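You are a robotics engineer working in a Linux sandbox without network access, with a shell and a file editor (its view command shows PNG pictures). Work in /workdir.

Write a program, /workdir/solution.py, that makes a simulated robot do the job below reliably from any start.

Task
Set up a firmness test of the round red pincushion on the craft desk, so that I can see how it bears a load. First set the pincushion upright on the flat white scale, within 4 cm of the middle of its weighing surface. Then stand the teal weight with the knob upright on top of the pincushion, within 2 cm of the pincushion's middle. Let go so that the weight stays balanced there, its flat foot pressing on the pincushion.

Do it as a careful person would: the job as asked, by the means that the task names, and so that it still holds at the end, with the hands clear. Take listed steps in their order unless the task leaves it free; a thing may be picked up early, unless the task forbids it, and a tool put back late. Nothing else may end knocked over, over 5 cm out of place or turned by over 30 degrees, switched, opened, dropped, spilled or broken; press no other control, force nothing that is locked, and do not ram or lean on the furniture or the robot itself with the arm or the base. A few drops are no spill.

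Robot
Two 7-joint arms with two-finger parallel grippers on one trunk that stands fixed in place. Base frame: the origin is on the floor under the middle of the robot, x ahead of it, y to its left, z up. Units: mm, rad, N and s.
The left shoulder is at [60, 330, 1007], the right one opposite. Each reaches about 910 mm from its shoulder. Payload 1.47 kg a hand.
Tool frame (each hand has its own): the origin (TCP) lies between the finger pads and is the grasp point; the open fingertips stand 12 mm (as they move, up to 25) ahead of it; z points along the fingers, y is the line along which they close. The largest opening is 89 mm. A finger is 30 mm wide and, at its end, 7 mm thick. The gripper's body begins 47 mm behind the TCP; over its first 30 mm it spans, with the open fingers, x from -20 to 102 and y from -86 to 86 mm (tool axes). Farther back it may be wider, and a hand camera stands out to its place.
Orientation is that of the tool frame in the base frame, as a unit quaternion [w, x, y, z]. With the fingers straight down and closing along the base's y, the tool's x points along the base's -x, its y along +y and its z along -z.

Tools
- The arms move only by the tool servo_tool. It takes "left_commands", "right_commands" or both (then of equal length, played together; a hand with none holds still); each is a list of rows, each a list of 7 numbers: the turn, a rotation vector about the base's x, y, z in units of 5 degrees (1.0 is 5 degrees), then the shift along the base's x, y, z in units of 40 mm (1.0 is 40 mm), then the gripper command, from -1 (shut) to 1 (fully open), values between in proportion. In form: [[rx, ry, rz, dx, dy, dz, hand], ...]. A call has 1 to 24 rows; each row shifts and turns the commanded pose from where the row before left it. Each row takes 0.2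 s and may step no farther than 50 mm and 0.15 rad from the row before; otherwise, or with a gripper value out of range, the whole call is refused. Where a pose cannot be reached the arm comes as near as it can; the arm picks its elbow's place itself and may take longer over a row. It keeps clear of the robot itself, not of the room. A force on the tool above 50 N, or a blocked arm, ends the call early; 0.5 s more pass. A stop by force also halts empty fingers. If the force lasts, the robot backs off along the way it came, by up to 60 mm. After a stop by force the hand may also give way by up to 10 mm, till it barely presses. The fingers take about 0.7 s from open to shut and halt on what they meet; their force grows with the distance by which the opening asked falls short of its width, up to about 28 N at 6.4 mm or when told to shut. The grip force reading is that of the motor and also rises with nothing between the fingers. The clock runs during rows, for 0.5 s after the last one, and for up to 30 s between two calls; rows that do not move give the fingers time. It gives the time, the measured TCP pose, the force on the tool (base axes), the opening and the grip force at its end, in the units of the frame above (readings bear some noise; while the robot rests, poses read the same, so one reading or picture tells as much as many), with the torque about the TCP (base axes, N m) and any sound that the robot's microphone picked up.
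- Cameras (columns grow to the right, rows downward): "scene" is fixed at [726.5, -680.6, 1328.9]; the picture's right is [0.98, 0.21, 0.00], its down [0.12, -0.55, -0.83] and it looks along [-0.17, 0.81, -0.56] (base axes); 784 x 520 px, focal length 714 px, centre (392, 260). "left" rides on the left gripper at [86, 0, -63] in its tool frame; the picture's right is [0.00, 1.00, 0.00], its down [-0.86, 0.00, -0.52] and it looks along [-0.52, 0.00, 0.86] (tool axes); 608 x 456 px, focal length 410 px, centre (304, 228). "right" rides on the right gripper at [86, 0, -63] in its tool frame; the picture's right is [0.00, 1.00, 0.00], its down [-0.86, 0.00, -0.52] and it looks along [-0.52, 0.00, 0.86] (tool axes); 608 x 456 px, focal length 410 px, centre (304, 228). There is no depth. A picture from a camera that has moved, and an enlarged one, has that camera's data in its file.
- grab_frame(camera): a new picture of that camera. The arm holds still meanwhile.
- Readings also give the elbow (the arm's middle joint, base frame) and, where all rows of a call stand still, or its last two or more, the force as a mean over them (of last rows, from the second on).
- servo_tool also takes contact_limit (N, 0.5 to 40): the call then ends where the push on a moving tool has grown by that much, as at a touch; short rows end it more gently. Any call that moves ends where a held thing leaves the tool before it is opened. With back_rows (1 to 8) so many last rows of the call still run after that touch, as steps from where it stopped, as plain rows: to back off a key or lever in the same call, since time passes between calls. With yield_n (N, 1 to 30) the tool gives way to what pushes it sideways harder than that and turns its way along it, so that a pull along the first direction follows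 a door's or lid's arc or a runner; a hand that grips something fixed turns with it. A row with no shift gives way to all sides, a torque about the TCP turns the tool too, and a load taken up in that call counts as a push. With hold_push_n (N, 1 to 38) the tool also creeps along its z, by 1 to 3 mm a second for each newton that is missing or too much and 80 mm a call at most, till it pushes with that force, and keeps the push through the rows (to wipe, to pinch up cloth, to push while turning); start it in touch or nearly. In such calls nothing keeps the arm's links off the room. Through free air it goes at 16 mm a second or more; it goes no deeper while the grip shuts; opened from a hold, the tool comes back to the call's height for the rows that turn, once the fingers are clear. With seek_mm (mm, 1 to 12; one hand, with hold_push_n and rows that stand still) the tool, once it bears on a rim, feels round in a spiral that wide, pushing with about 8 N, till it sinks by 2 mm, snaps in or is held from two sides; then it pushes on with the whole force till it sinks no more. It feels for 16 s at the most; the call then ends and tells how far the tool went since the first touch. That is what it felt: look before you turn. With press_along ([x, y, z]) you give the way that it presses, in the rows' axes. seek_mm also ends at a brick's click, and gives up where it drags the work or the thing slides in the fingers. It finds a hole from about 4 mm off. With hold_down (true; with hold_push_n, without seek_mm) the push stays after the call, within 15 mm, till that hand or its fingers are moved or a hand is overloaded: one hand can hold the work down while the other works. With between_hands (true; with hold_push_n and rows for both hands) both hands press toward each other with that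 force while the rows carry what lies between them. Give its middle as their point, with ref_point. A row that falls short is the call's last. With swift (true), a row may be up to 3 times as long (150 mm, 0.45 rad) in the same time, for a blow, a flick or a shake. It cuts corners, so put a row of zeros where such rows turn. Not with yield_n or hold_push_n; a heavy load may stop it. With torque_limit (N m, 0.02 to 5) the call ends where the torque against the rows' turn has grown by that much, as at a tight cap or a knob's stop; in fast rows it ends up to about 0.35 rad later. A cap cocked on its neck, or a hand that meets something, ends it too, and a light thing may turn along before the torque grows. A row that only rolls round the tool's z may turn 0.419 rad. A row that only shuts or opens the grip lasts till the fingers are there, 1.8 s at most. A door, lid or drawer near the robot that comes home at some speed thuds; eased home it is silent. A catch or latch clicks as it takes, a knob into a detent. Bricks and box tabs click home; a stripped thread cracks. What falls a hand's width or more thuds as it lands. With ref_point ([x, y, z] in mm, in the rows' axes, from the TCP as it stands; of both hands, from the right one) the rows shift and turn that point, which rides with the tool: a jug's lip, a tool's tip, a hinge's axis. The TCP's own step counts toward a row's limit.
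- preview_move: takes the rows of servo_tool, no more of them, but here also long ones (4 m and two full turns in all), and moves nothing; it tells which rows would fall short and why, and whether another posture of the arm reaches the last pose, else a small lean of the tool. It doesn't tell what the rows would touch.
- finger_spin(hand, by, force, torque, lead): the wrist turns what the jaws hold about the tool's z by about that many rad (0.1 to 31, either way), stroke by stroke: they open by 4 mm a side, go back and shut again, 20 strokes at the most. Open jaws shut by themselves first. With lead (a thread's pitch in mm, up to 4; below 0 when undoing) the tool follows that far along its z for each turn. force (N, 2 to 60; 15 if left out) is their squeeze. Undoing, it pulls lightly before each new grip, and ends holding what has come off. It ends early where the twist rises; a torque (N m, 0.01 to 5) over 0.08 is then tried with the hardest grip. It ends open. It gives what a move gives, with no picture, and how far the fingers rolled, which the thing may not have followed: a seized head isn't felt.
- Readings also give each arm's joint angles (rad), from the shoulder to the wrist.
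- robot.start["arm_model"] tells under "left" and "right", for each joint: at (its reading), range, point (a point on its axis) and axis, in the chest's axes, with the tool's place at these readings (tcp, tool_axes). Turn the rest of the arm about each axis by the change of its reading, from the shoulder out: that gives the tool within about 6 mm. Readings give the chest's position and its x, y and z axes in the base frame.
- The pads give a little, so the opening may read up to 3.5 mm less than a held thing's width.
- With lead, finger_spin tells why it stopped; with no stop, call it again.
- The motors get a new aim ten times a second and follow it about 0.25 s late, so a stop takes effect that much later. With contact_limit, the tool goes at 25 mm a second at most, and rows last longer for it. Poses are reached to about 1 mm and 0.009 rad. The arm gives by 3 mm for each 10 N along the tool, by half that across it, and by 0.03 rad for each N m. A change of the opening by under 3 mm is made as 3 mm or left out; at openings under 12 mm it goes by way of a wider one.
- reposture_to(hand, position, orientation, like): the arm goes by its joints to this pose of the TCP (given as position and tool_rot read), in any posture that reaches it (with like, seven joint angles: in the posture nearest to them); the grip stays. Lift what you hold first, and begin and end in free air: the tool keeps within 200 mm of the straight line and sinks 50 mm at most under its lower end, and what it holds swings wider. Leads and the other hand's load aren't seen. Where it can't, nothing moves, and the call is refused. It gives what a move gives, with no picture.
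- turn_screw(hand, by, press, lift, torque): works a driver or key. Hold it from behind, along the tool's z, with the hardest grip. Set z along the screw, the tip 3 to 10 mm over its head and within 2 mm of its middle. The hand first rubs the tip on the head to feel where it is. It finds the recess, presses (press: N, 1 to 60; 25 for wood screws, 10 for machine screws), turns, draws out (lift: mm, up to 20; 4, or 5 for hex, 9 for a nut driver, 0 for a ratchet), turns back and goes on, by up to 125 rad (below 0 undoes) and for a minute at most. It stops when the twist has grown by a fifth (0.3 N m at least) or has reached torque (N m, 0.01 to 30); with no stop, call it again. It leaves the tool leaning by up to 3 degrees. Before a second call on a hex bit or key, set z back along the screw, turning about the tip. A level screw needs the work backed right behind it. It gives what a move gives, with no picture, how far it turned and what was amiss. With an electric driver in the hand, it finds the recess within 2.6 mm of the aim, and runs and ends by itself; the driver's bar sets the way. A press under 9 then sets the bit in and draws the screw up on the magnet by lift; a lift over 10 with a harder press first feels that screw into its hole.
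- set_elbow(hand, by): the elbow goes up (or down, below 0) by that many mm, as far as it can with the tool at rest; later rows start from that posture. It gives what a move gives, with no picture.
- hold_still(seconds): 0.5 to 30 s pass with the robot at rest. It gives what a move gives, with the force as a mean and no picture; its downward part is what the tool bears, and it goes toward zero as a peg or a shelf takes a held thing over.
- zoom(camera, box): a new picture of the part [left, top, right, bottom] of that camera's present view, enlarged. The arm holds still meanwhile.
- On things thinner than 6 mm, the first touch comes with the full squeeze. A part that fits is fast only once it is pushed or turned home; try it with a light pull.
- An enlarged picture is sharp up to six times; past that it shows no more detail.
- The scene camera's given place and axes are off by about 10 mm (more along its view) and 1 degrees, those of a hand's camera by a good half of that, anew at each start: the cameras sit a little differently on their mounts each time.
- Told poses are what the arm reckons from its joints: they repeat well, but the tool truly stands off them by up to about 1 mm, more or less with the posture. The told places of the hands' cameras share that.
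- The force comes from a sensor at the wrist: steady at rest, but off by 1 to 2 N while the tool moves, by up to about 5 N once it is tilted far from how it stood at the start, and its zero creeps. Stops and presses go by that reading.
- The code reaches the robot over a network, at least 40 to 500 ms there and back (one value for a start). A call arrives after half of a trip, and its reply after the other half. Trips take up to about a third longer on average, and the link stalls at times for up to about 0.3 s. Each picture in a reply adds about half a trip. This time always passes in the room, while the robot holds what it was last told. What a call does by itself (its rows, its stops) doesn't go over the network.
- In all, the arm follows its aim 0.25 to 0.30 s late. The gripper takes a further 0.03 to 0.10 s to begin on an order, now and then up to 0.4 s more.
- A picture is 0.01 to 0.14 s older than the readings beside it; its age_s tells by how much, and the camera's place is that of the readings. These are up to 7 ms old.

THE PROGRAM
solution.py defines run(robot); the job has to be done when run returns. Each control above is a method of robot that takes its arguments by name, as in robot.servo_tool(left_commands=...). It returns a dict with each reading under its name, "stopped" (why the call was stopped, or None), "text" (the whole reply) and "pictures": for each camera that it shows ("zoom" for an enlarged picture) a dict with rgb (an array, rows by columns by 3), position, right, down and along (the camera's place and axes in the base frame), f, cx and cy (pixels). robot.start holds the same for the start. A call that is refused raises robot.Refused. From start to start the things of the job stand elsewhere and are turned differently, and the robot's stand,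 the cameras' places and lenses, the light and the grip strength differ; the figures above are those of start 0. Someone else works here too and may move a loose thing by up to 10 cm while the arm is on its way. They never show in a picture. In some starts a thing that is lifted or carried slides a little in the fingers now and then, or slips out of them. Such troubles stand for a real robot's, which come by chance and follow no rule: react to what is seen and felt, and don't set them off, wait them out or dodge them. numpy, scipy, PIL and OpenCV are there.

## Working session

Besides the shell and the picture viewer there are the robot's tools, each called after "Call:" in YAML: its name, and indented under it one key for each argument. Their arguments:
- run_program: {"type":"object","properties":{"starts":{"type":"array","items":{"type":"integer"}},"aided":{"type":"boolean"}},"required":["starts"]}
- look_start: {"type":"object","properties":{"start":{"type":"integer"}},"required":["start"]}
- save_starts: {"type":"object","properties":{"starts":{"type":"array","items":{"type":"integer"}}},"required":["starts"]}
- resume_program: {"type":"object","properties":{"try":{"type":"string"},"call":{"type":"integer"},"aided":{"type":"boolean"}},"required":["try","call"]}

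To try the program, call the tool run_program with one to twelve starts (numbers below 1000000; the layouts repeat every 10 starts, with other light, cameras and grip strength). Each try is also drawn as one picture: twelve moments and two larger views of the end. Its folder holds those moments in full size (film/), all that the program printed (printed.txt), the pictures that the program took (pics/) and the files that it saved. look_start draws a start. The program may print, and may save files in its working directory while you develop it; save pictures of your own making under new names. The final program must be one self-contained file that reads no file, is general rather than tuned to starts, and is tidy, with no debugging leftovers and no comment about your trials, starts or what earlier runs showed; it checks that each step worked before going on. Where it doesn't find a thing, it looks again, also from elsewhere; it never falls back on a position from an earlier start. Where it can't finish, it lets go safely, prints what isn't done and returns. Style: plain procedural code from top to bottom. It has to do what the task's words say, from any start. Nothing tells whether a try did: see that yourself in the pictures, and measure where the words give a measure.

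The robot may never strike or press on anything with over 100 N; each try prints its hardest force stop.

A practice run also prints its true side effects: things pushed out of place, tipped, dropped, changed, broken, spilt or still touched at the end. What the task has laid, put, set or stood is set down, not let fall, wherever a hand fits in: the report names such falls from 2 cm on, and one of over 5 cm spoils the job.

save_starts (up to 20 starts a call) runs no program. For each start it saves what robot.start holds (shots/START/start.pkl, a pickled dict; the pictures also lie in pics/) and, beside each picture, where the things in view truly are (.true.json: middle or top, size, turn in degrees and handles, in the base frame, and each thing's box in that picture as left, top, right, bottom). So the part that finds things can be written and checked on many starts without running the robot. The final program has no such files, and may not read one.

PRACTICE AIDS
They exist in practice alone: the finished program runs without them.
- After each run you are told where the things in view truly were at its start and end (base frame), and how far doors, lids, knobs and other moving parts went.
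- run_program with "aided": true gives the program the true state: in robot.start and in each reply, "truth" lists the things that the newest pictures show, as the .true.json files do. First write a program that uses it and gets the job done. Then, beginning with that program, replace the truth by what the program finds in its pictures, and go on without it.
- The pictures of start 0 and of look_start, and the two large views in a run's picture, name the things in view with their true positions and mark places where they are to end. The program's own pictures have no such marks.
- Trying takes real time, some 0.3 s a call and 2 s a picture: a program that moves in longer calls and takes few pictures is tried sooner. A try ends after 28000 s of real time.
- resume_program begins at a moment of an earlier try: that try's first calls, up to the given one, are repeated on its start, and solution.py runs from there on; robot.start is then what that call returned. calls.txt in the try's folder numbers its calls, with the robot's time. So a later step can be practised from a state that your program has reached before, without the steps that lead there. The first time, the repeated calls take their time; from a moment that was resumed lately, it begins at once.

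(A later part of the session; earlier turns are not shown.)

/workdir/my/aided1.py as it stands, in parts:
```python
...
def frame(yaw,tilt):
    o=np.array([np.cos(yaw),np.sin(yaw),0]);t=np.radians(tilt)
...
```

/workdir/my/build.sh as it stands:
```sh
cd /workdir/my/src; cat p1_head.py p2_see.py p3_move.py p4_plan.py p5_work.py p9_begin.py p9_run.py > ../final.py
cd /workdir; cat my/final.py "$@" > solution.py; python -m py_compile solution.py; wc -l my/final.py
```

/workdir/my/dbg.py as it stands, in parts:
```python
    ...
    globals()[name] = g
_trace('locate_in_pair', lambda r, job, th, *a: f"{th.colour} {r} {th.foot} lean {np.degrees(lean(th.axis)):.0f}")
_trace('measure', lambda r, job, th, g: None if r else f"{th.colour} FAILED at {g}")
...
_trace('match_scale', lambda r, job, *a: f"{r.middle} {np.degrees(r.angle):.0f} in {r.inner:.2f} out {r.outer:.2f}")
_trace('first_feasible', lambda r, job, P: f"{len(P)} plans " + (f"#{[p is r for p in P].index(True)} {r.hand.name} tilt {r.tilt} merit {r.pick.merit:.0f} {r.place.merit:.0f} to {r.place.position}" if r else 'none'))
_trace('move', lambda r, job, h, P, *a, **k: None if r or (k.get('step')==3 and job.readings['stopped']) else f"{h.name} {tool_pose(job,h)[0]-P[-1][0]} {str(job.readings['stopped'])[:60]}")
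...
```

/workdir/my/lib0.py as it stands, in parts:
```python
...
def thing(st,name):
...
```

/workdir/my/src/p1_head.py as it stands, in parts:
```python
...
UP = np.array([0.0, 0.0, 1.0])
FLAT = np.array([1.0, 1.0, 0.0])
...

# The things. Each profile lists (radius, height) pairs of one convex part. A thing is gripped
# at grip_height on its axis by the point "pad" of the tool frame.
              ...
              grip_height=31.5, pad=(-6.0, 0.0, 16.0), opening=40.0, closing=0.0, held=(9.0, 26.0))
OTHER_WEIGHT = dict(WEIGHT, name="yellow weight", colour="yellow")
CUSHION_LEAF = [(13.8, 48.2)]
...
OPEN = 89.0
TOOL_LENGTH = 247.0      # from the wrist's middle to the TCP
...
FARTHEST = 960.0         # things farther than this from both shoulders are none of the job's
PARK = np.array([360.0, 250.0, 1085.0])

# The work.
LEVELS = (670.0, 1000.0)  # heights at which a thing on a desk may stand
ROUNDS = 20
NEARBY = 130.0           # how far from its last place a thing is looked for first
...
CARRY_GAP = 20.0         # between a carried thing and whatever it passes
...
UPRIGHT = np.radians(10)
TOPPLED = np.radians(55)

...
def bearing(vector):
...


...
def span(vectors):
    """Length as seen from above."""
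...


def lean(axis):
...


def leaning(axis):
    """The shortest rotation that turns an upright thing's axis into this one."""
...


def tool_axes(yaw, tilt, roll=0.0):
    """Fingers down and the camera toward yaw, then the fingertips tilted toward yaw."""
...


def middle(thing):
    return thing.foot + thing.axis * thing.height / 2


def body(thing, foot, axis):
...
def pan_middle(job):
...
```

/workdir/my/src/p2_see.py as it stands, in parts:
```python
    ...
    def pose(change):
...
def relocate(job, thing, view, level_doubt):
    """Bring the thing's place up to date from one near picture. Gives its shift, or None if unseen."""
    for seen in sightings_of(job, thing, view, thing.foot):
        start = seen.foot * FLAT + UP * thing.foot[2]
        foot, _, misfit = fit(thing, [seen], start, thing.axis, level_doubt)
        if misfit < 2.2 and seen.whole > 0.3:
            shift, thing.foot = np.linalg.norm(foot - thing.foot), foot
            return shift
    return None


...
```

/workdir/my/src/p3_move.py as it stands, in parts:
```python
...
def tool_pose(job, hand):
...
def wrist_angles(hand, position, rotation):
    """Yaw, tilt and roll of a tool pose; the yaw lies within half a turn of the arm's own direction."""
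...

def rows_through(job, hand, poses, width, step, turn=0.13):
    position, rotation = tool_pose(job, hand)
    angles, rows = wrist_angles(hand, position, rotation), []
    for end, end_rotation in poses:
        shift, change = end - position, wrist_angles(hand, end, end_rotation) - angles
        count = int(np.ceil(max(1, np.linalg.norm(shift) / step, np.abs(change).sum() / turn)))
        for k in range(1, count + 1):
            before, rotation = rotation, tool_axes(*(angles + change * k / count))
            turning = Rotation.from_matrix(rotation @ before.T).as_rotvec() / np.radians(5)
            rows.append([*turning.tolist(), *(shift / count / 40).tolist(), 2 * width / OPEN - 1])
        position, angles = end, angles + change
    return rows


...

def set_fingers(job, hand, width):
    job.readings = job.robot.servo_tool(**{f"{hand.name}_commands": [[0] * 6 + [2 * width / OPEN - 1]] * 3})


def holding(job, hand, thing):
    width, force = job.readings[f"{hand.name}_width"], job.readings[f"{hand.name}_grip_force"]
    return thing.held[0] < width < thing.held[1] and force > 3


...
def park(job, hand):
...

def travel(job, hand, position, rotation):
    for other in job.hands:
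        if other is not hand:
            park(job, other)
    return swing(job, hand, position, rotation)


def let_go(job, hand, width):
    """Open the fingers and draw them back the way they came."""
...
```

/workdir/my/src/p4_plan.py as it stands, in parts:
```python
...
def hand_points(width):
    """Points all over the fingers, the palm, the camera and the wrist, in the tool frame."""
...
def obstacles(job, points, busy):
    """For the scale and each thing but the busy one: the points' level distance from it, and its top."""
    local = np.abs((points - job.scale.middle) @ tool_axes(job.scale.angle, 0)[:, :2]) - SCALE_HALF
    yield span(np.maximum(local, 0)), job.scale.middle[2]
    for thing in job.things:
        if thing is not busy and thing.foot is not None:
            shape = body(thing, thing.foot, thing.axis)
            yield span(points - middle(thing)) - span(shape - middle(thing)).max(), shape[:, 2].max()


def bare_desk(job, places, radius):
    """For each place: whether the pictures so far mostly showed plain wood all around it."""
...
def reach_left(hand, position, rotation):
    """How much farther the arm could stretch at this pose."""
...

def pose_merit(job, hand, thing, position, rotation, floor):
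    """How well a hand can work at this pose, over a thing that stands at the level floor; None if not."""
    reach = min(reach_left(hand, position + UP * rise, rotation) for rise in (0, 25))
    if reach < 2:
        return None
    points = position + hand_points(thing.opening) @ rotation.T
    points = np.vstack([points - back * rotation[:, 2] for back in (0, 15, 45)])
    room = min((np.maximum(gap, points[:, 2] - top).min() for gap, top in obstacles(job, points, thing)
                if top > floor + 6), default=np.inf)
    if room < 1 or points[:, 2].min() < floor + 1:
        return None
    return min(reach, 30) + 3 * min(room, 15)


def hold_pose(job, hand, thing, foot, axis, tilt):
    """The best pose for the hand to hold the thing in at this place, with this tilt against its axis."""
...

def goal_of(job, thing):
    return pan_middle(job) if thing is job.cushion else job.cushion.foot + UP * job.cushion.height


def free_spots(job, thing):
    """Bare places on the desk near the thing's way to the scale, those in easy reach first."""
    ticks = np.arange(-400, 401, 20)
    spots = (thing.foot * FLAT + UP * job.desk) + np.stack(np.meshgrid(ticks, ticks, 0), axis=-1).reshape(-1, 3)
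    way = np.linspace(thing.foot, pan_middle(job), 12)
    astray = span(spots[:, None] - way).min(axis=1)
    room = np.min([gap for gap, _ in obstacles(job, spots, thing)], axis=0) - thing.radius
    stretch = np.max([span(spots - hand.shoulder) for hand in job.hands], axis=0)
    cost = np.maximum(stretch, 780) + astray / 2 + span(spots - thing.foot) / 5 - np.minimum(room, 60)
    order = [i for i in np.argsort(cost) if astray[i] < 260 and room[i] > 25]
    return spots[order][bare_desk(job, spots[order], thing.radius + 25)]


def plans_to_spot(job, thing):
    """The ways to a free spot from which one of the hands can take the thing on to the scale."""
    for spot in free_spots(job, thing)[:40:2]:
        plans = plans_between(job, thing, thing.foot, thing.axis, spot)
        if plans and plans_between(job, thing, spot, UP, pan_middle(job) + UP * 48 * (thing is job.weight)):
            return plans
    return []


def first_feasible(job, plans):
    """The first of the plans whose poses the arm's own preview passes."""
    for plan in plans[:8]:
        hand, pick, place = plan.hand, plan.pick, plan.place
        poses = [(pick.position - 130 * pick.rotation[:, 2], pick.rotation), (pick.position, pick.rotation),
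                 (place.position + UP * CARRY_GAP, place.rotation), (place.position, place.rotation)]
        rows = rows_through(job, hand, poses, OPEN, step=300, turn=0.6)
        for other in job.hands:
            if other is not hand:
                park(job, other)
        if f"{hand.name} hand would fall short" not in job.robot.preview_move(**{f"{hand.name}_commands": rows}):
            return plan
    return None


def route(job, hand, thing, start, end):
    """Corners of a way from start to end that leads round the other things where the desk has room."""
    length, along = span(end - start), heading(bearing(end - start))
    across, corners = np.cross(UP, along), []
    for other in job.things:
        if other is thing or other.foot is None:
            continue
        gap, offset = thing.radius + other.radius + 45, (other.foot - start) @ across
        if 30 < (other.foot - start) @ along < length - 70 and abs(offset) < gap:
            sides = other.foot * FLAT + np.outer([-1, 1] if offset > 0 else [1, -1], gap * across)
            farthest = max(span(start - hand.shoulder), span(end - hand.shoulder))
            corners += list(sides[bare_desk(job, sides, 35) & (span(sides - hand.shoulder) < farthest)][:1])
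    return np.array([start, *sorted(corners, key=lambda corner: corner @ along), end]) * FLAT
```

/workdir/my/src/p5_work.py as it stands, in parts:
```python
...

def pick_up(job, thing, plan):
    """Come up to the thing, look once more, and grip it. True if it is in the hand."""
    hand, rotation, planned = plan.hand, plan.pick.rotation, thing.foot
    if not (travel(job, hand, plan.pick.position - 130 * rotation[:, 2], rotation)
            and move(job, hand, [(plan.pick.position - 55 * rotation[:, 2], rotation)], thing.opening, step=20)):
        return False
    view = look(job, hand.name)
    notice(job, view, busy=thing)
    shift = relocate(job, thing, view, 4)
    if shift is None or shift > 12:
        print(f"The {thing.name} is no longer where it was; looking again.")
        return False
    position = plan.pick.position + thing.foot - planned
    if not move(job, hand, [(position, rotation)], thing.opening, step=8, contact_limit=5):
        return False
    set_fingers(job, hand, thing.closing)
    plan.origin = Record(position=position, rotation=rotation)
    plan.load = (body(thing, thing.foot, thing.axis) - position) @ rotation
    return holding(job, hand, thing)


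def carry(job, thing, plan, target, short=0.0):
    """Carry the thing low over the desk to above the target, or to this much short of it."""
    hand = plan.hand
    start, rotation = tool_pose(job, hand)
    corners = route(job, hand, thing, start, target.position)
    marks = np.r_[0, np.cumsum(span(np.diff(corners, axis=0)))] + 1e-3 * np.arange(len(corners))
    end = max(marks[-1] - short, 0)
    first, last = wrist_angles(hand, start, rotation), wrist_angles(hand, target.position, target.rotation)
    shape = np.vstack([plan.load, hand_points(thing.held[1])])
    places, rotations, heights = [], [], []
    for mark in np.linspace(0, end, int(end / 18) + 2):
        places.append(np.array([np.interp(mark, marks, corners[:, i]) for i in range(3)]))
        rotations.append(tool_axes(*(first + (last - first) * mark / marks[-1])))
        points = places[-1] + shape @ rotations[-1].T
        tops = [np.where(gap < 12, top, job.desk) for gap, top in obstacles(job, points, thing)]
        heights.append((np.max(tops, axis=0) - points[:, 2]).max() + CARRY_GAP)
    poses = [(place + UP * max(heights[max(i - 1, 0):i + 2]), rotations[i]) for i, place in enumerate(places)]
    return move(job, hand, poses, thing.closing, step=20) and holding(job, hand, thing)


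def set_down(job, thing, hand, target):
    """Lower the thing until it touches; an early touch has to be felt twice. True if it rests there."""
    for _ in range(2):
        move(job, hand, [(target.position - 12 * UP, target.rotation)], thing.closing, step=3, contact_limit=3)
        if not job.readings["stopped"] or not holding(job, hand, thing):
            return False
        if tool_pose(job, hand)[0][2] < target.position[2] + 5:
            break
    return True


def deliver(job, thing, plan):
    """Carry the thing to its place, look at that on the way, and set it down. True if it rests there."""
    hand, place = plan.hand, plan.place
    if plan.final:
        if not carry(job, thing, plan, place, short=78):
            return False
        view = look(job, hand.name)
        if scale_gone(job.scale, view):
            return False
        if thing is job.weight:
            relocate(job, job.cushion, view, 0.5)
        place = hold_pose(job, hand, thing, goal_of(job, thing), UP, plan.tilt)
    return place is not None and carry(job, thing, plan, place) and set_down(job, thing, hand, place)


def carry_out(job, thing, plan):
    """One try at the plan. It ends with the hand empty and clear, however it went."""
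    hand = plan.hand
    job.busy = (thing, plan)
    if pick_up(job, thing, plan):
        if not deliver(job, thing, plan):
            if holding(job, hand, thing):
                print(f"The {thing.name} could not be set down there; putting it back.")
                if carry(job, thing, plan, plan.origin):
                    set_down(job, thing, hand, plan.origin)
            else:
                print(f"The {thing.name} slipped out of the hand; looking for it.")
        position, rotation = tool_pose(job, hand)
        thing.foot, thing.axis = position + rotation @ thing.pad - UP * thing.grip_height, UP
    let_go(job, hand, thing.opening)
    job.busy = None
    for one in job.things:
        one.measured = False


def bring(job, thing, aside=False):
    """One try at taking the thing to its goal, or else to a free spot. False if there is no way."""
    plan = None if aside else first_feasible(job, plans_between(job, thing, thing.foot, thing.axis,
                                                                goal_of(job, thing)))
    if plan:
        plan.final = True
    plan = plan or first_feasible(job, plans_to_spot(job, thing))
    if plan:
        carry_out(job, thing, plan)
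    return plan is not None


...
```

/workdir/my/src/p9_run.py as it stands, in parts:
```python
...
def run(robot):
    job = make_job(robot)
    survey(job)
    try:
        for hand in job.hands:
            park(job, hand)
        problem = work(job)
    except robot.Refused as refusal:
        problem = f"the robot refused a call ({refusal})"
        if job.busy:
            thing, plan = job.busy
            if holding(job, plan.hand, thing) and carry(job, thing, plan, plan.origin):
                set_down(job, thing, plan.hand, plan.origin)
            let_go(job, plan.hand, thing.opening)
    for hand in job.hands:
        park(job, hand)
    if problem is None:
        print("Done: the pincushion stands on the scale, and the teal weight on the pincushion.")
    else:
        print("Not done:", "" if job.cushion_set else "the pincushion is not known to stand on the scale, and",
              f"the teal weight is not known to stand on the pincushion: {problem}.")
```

View /workdir/my/z.png

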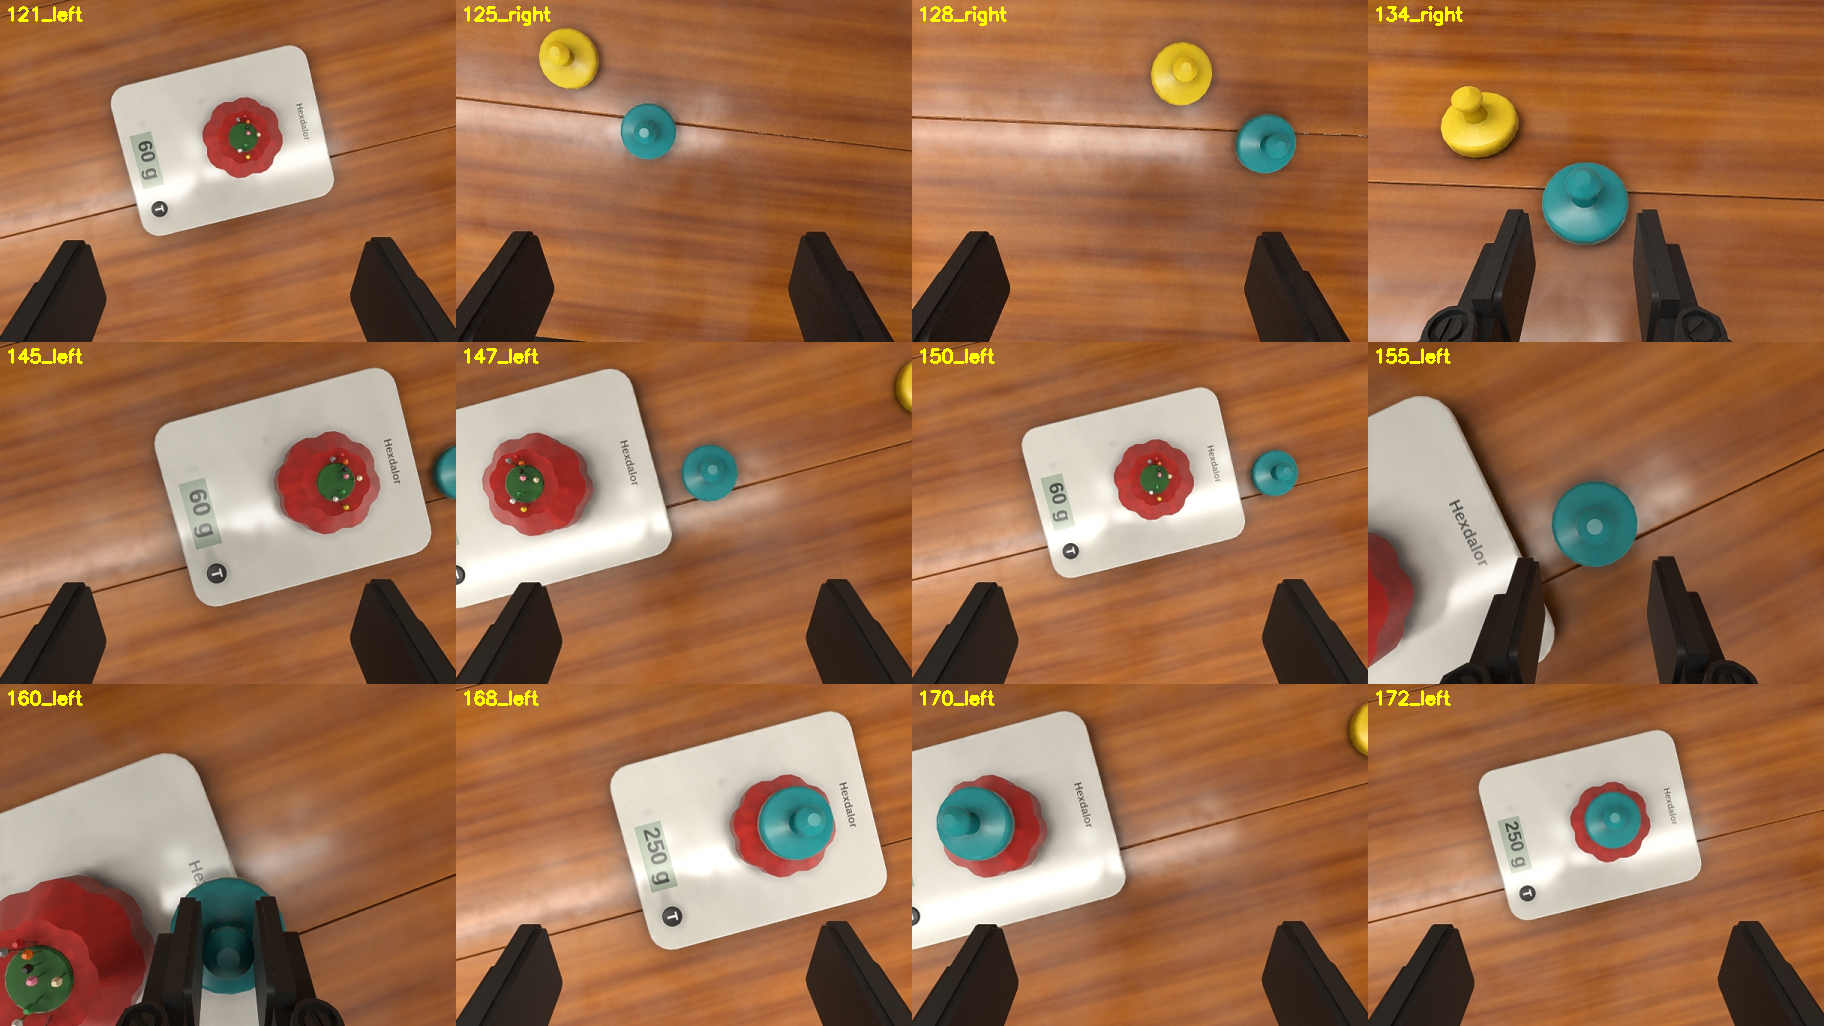

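```bash
cd /workdir/my/src; python - <<'EOF'
import re
p='p1_head.py'; s=open(p).read()
a=s.index('# The things.'); b=s.index('OTHER_WEIGHT')
s=s[:a]+'''# A grip holds a thing at this height on its axis by the point "pad" of the tool frame. The fingers
# come up with the width "opening", are told to go to "closing", and stop within the range "held".
BELLY_GRIP = Record(height=31.0, pad=(0.0, 0.0, 0.0), opening=89.0, closing=55.0, held=(45.0, 80.0))
KNOB_GRIP = Record(height=31.5, pad=(-6.0, 0.0, 16.0), opening=40.0, closing=0.0, held=(9.0, 26.0))
RIM_GRIP = Record(height=5.0, pad=(0.0, 0.0, 13.0), opening=70.0, closing=0.0, held=(15.0, 56.0))

# The things. A profile lists (radius, height) pairs of one convex part. In a picture a colour ends
# "fringe" pixels inside the true outline, and a good fit misses the outline by less than "rough" mm.
CUSHION = dict(name="pincushion", colour="red", radius=38.8, height=48.0, fringe=0.9, rough=1.3,
               profiles=[[(24.9, 0), (38.8, 14.7), (38.8, 33.3), (24, 48)]],
               standing_grip=BELLY_GRIP, toppled_grip=BELLY_GRIP)
WEIGHT = dict(name="teal weight", colour="teal", radius=25.5, height=38.0, fringe=0.9, rough=0.6,
              profiles=[[(24, 0), (25.5, 2), (25.5, 8.3), (22.5, 10.8), (8, 15)],
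                        [(7.5, 14), (6, 30)], [(6, 28), (9, 31), (4, 38)]],
              standing_grip=KNOB_GRIP, toppled_grip=RIM_GRIP)
'''+s[b:]
s=s.replace("TOPPLED = np.radians(55)","TOPPLED = np.radians(58)  # a thing that leans less than this falls back on its foot")
s=s.replace("PARK = np.array([360.0, 250.0, 1085.0])\n","""PARK = np.array([360.0, 250.0, 1085.0])
TURNS = np.radians([0, 15, -15, 30, -30, 50, -50, 70, -70, 90, -90])   # of the hand from the arm's direction
TILTS = np.radians([0, 10, 20, 25, 30, 35, 40, 45, 50, 55, 60])
RIGHTING_TILTS = np.radians([-35, -25, -15, -5, 35, 45, 55, 65])
""")
s=s.replace('''def middle(thing):''','''def toppled(thing):
    return lean(thing.axis) > TOPPLED


def grip_of(thing):
    return thing.toppled_grip if toppled(thing) else thing.standing_grip


def middle(thing):''')
open(p,'w').write(s)

p='p2_see.py'; s=open(p).read()
s=s.replace("start = seen.foot * FLAT + UP * thing.foot[2]","start = (seen.foot - thing.axis * thing.height / 2) * FLAT + UP * thing.foot[2]")
open(p,'w').write(s)

p='p3_move.py'; s=open(p).read()
a=s.index('def rows_through('); b=s.index('def set_fingers(')
s=s[:a]+'''def waypoints(job, hand, poses, step, turn=0.13):
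    """Poses one row apart that lead from where the tool is through the given ones."""
    position, rotation = tool_pose(job, hand)
    angles, way = wrist_angles(hand, position, rotation), []
    for end, end_rotation in poses:
        shift, change = end - position, wrist_angles(hand, end, end_rotation) - angles
        count = int(np.ceil(max(1, np.linalg.norm(shift) / step, np.abs(change).sum() / turn) - 0.05))
        way += [(position + shift * k / count, tool_axes(*(angles + change * k / count))) for k in range(1, count + 1)]
        position, angles = end, angles + change
    return way


def commands(job, hand, way, width):
    """The rows for these waypoints, as the argument of servo_tool or preview_move."""
    rows = []
    for (position, rotation), (end, end_rotation) in zip([tool_pose(job, hand), *way], way):
        turn = Rotation.from_matrix(end_rotation @ rotation.T).as_rotvec() / np.radians(5)
        rows.append([*turn.tolist(), *((end - position) / 40).tolist(), 2 * width / OPEN - 1])
    return {f"{hand.name}_commands": rows}


def move(job, hand, poses, width, step=40.0, **limits):
    """Lead the tool through the poses, going on where it lags. True if it came to the end without a stop."""
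    way, lags, hand.parked = poses, 0, False
    while way and lags < 3:
        way = waypoints(job, hand, way, step)
        job.readings = job.robot.servo_tool(**commands(job, hand, way[:24], width), **limits)
        if job.readings["stopped"]:
            return False
        gaps = [np.linalg.norm(tool_pose(job, hand)[0] - position) for position, _ in way[:24]]
        if gaps[-1] < 2.5:
            way = way[24:]
        else:
            way, lags = way[min(np.argmin(gaps) + 1, len(gaps) - 1):], lags + 1
    return np.linalg.norm(tool_pose(job, hand)[0] - poses[-1][0]) < 5


'''+s[b:]
s=s.replace('''    return thing.held[0] < width < thing.held[1] and force > 3''','''    return grip_of(thing).held[0] < width < grip_of(thing).held[1] and force > 3''')
open(p,'w').write(s)

p='p4_plan.py'; s=open(p).read()
s=s.replace("span(shape - middle(thing)).max(), shape[:, 2].max()","span(shape - middle(thing)).max(), top")
s=s.replace("            shape = body(thing, thing.foot, thing.axis)\n","            shape = body(thing, thing.foot, thing.axis)\n            top = max(shape[:, 2].max(), job.desk + thing.height)\n")
a=s.index('def pose_merit('); b=s.index('def goal_of(')
s=s[:a]+'''def grip_pose(job, hand, thing, foot, axis, rotation):
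    """The pose that grips the thing there with the tool so turned, and its merit. None if it won't do."""
    grip, floor = grip_of(thing), body(thing, foot, axis)[:, 2].min()
    position = foot + grip.height * axis - rotation @ grip.pad
    reach = min(reach_left(hand, position + UP * rise, rotation) for rise in (0, 25))
    twist = abs(np.degrees(wrist_angles(hand, position, rotation)[0] - bearing(position - hand.shoulder)))
    if reach < 2 or twist > 160:
        return None
    points = position + hand_points(grip.opening) @ rotation.T
    points = np.vstack([points - back * rotation[:, 2] for back in (0, 15, 45)])
    room = min((np.maximum(gap, points[:, 2] - top).min() for gap, top in obstacles(job, points, thing)
                if top > floor + 6), default=np.inf)
    if room < 1 or points[:, 2].min() < floor + 1:
        return None
    cramped = max(420 - span(position - TOOL_LENGTH * rotation[:, 2] - hand.shoulder), 0)
    merit = min(reach, 30) + 3 * min(room, 15) - twist / 6 - cramped / 5
    return Record(position=position, rotation=rotation, axis=axis, merit=merit)


def best(poses):
    return max(filter(None, poses), key=lambda pose: pose.merit, default=None)


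def turned_tools(hand, place, tilt):
    return [tool_axes(bearing(place - hand.shoulder) + turn, tilt) for turn in TURNS]


def place_pose(job, hand, thing, pick, goal, tilt):
    """The best pose with this tilt in which the thing, picked up so, rests on the goal."""
    poses = []
    for rotation in turned_tools(hand, goal, tilt):
        axis = rotation @ pick.rotation.T @ pick.axis
        foot = goal - UP * body(thing, np.zeros(3), axis)[:, 2].min()
        poses.append(grip_pose(job, hand, thing, foot, axis, rotation))
    return best(poses)


def make_plan(job, hand, thing, pick, goal, tilt, drawback):
    place = pick and place_pose(job, hand, thing, pick, goal, tilt)
    return place and Record(hand=hand, pick=pick, place=place, tilt=tilt, final=False,
                            merit=pick.merit + place.merit - drawback)


def ranked(plans):
    return sorted(filter(None, plans), key=lambda plan: -plan.merit)


def plans_between(job, thing, foot, axis, goal):
    """The ways for one hand to take a standing or leaning thing and stand it on the goal, the best first."""
    plans = []
    for hand in job.hands:
        for tilt in TILTS:
            pick = best(grip_pose(job, hand, thing, foot, axis, leaning(axis) @ rotation)
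                        for rotation in turned_tools(hand, foot, tilt))
            plans.append(make_plan(job, hand, thing, pick, goal, tilt, abs(np.degrees(tilt) - 30) / 2))
    return ranked(plans)


def plans_to_right(job, thing, goal):
    """The ways to grip a toppled thing across its rim and tip it up until it falls on its foot."""
    plans = []
    for hand in job.hands:
        for yaw in bearing(thing.axis) + np.array([0, np.pi]):
            for tilt in RIGHTING_TILTS:
                pick = grip_pose(job, hand, thing, thing.foot, thing.axis, tool_axes(yaw, tilt))
                for end_tilt in RIGHTING_TILTS if pick else []:
                    left = lean(tool_axes(yaw, end_tilt) @ pick.rotation.T @ thing.axis)
                    if left < TOPPLED:
                        plans.append(make_plan(job, hand, thing, pick, goal, end_tilt, np.degrees(left)))
    return ranked(plans)


def plans_to_fetch(job, thing, goal):
    """The ways to bring a toppled thing to the goal as it lies, gripped as squarely as may be."""
    plans = []
    for hand in job.hands:
        for tilt in TILTS[::2]:
            for rotation in turned_tools(hand, thing.foot, tilt):
                pick = grip_pose(job, hand, thing, thing.foot, thing.axis, rotation)
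                plans.append(make_plan(job, hand, thing, pick, goal, tilt, 150 * abs(rotation[:, 1] @ thing.axis)))
    return ranked(plans)


'''+s[b:]
a=s.index('def free_spots('); b=s.index('def route(')
s=s[:a]+'''def free_spots(job, thing):
    """Bare places on the desk near the thing's way to the scale, those in easy reach first."""
    ticks = np.arange(-400, 401, 20)
    spots = (thing.foot * FLAT + UP * job.desk) + np.stack(np.meshgrid(ticks, ticks, 0), axis=-1).reshape(-1, 3)
    astray = span(spots[:, None] - np.linspace(thing.foot, pan_middle(job), 12)).min(axis=1)
    room = np.min([gap for gap, _ in obstacles(job, spots, thing)], axis=0) - thing.radius
    spans = [span(spots - hand.shoulder) for hand in job.hands]
    stretch = np.min(spans, axis=0) - 660 if toppled(thing) else np.max(spans, axis=0) - 780
    cost = np.maximum(stretch, 0) + astray / 3 + span(spots - thing.foot) / 5 - np.minimum(room, 60)
    spots = spots[[i for i in np.argsort(cost) if astray[i] < 260 and room[i] > 25]]
    return spots[bare_desk(job, spots, 70)][:45:3]


def plans_to_spot(job, thing):
    """The ways to a free spot from which a hand can take the thing on to the scale, or right it."""
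    spots = free_spots(job, thing)
    if toppled(thing):
        tries = (planner(job, thing, spot) for planner in (plans_to_right, plans_to_fetch) for spot in spots)
    else:
        onward = pan_middle(job) + UP * (0 if thing is job.cushion else job.cushion.height)
        tries = (plans_between(job, thing, thing.foot, thing.axis, spot) for spot in spots
                 if plans_between(job, thing, spot, UP, onward))
    return next(filter(None, tries), [])


def first_feasible(job, plans):
    """The first of the plans whose poses the arm's own preview passes."""
    for plan in plans[:8]:
        hand, pick, place = plan.hand, plan.pick, plan.place
        make_way(job, hand)
        poses = [(pick.position - 130 * pick.rotation[:, 2], pick.rotation), (pick.position, pick.rotation),
                 (place.position + UP * CARRY_GAP, place.rotation), (place.position, place.rotation)]
        preview = job.robot.preview_move(**commands(job, hand, waypoints(job, hand, poses, 300, 0.8), OPEN))
        if f"{hand.name} hand would fall short" not in preview:
            return plan
    return None


'''+s[b:]
s=s.replace("bare_desk(job, sides, 35)","bare_desk(job, sides, 55)")
open(p,'w').write(s)

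p='p3_move.py'; s=open(p).read()
s=s.replace('''def travel(job, hand, position, rotation):
    for other in job.hands:
        if other is not hand:
            park(job, other)
    return swing''','''def make_way(job, hand):
    for other in job.hands:
        if other is not hand:
            park(job, other)


def travel(job, hand, position, rotation):
    make_way(job, hand)
    return swing''')
open(p,'w').write(s)

p='p5_work.py'; s=open(p).read()
s=s.replace("hand, rotation, planned = plan.hand, plan.pick.rotation, thing.foot","hand, rotation, planned, grip = plan.hand, plan.pick.rotation, thing.foot, grip_of(thing)")
a=s.index('def pick_up('); b=s.index('def carry(')
s=s[:a]+s[a:b].replace('thing.opening','grip.opening').replace('thing.closing','grip.closing')+s[b:]
s=s.replace("    hand = plan.hand\n    start, rotation = tool_pose(job, hand)","    hand, grip = plan.hand, grip_of(thing)\n    start, rotation = tool_pose(job, hand)")
s=s.replace("hand_points(thing.held[1])","hand_points(grip.held[1])").replace("poses, thing.closing, step=20","poses, grip.closing, step=20")
s=s.replace("np.linspace(0, end, int(end / 18) + 2)","np.linspace(0, end, int(max(end / 18, np.abs(last - first).sum() / 0.12)) + 2)")
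s=s.replace('''        move(job, hand, [(target.position - 12 * UP, target.rotation)], thing.closing, step=3, contact_limit=3)
''','''        move(job, hand, [(target.position - 12 * UP, target.rotation)], grip_of(thing).closing,
             step=3, contact_limit=3)
''')
s=s.replace("place = hold_pose(job, hand, thing, goal_of(job, thing), UP, plan.tilt)","place = place_pose(job, hand, thing, plan.pick, goal_of(job, thing), plan.tilt)")
s=s.replace('''    hand = plan.hand
    job.busy''','''    hand, grip = plan.hand, grip_of(thing)
    job.busy''')
s=s.replace("position + rotation @ thing.pad - UP * thing.grip_height, UP","position + rotation @ grip.pad - UP * grip.height, UP").replace("let_go(job, hand, thing.opening)","let_go(job, hand, grip.opening)")
s=s.replace('''    plan = None if aside else first_feasible(job, plans_between(job, thing, thing.foot, thing.axis,
                                                                goal_of(job, thing)))
    if plan:
''','''    plan = None
    if not aside and not toppled(thing):
        plan = first_feasible(job, plans_between(job, thing, thing.foot, thing.axis, goal_of(job, thing)))
    if plan:
''')
open(p,'w').write(s)
p='p9_run.py'; s=open(p).read()
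s=s.replace("let_go(job, plan.hand, thing.opening)","let_go(job, plan.hand, grip_of(thing).opening)")
open(p,'w').write(s)
p='../dbg.py'; s=open(p).read()
s=s.replace("tilt {r.tilt} merit","tilt {np.degrees(wrist_angles(r.hand,r.pick.position,r.pick.rotation))}->{np.degrees(wrist_angles(r.hand,r.place.position,r.place.rotation))} left {np.degrees(lean(r.place.axis)):.0f} merit")
s=s.replace("lean {np.degrees(lean(th.axis)):.0f}\")","lean {np.degrees(lean(th.axis)):.0f} dir {np.degrees(bearing(th.axis)):.0f}\")")
open(p,'w').write(s)
EOF
cd /workdir; cat > my/drop.py <<'EOF'


_deliver = deliver
_drops = []
def deliver(job, thing, plan):
    rng = np.random.default_rng(int(abs(job.robot.start['left_position'][0]) * 10) + len(_drops))
    if thing is job.weight and plan.final and len(_drops) < 3:
        short = rng.uniform(22, 52); _drops.append(short)
        if carry(job, thing, plan, plan.place, short=short):
            print(f'DROP {short:.0f}'); set_fingers(job, plan.hand, 40)
        return False
    return _deliver(job, thing, plan)
EOF
bash my/build.sh my/drop.py my/dbg.py
```

```text
969 my/final.py
```

Call:
run_program:
  starts: [2,5,7]

```text
start 2: the program ran to its end; ended at 45 s after 30 calls; force stops 0; side effects: none; picture: runs/009_start2/film.png
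truly, at the start (base frame, mm): pincushion middle [868.0, -145.0, 784.0], turned -10.0 degrees; yarn scale pan top [630.0, 132.0, 778.0], turned -180.0 degrees; pattern weight middle [601.0, -18.0, 779.0], turned -166.0 degrees; yarn scale tare button middle [575.0, 236.0, 779.0], slid to -0.0 (shut 0.0, open 2.0); yarn scale middle [630.0, 150.0, 769.0], turned -180.0 degrees; pattern weight middle [630.0, -220.0, 779.0], turned 0.0 degrees
truly, at the end (base frame, mm): pincushion middle [940.0, -88.0, 784.0], turned -8.0 degrees; yarn scale pan top [630.0, 132.0, 778.0], turned -180.0 degrees; pattern weight middle [601.0, -18.0, 779.0], turned -166.0 degrees; yarn scale tare button middle [575.0, 236.0, 779.0], slid to -0.0 (shut 0.0, open 2.0); pattern weight middle [630.0, -220.0, 779.0], turned 0.0 degrees; yarn scale middle [630.0, 150.0, 769.0], turned -180.0 degrees
truly, parts that move: yarn scale tare button slides from 0 (shut) to 2 (open) mm: -0 at the start, -0 to -0 on the way, -0 at the end
The pincushion is no longer where it was; looking again.
Not done: the pincushion is not known to stand on the scale, and the teal weight is not known to stand on the pincushion: no hand can take the pincushion to the scale.

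start 5: the program ran to its end; ended at 461 s after 276 calls; force stops 0; side effects: none; picture: runs/009_start5/film.png
truly, at the start (base frame, mm): pincushion middle [805.0, -96.0, 784.0], turned 111.0 degrees; yarn scale pan top [844.0, 82.0, 778.0], turned -180.0 degrees; pattern weight middle [667.0, -269.0, 779.0], turned -148.0 degrees
truly, at the end (base frame, mm): pincushion middle [847.0, 87.0, 802.0], turned 135.0 degrees; pattern weight middle [848.0, 88.0, 845.0], turned 22.0 degrees
truly, parts that move: pin tin lid turns from 0 (shut) to 105 (open) degrees: -0 at the start, -0 to -0 on the way, -0 at the end; yarn scale tare button slides from 0 (shut) to 2 (open) mm: -0 at the start, -0 to -0 on the way, -0 at the end
The pincushion is no longer where it was; looking again.
DROP 28
The teal weight slipped out of the hand; looking for it.
DROP 43
The teal weight slipped out of the hand; looking for it.
DROP 50
The teal weight slipped out of the hand; looking for it.
Done: the pincushion stands on the scale, and the teal weight on the pincushion.

start 7: the program ran to its end; ended at 162 s after 126 calls; force stops 0; side effects: none; picture: runs/009_start7/film.png
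truly, at the start (base frame, mm): pincushion middle [764.0, -108.0, 784.0], turned 48.0 degrees; yarn scale pan top [750.0, 54.0, 778.0], turned -180.0 degrees; pattern weight middle [667.0, -200.0, 779.0], turned 163.0 degrees; pattern weight middle [750.0, -298.0, 779.0], turned 0.0 degrees; yarn scale tare button middle [695.0, 158.0, 779.0], slid to -0.0 (shut 0.0, open 2.0); yarn scale middle [750.0, 72.0, 769.0], turned -180.0 degrees
truly, at the end (base frame, mm): pincushion middle [752.0, 58.0, 802.0], turned 65.0 degrees; pattern weight middle [753.0, 58.0, 845.0], turned 180.0 degrees
truly, parts that move: yarn scale tare button slides from 0 (shut) to 2 (open) mm: -0 at the start, -0 to -0 on the way, -0 at the end
The pincushion is no longer where it was; looking again.
DROP 25
The teal weight slipped out of the hand; looking for it.
DROP 51
The teal weight slipped out of the hand; looking for it.
DROP 40
The teal weight slipped out of the hand; looking for it.
Done: the pincushion stands on the scale, and the teal weight on the pincushion.
```

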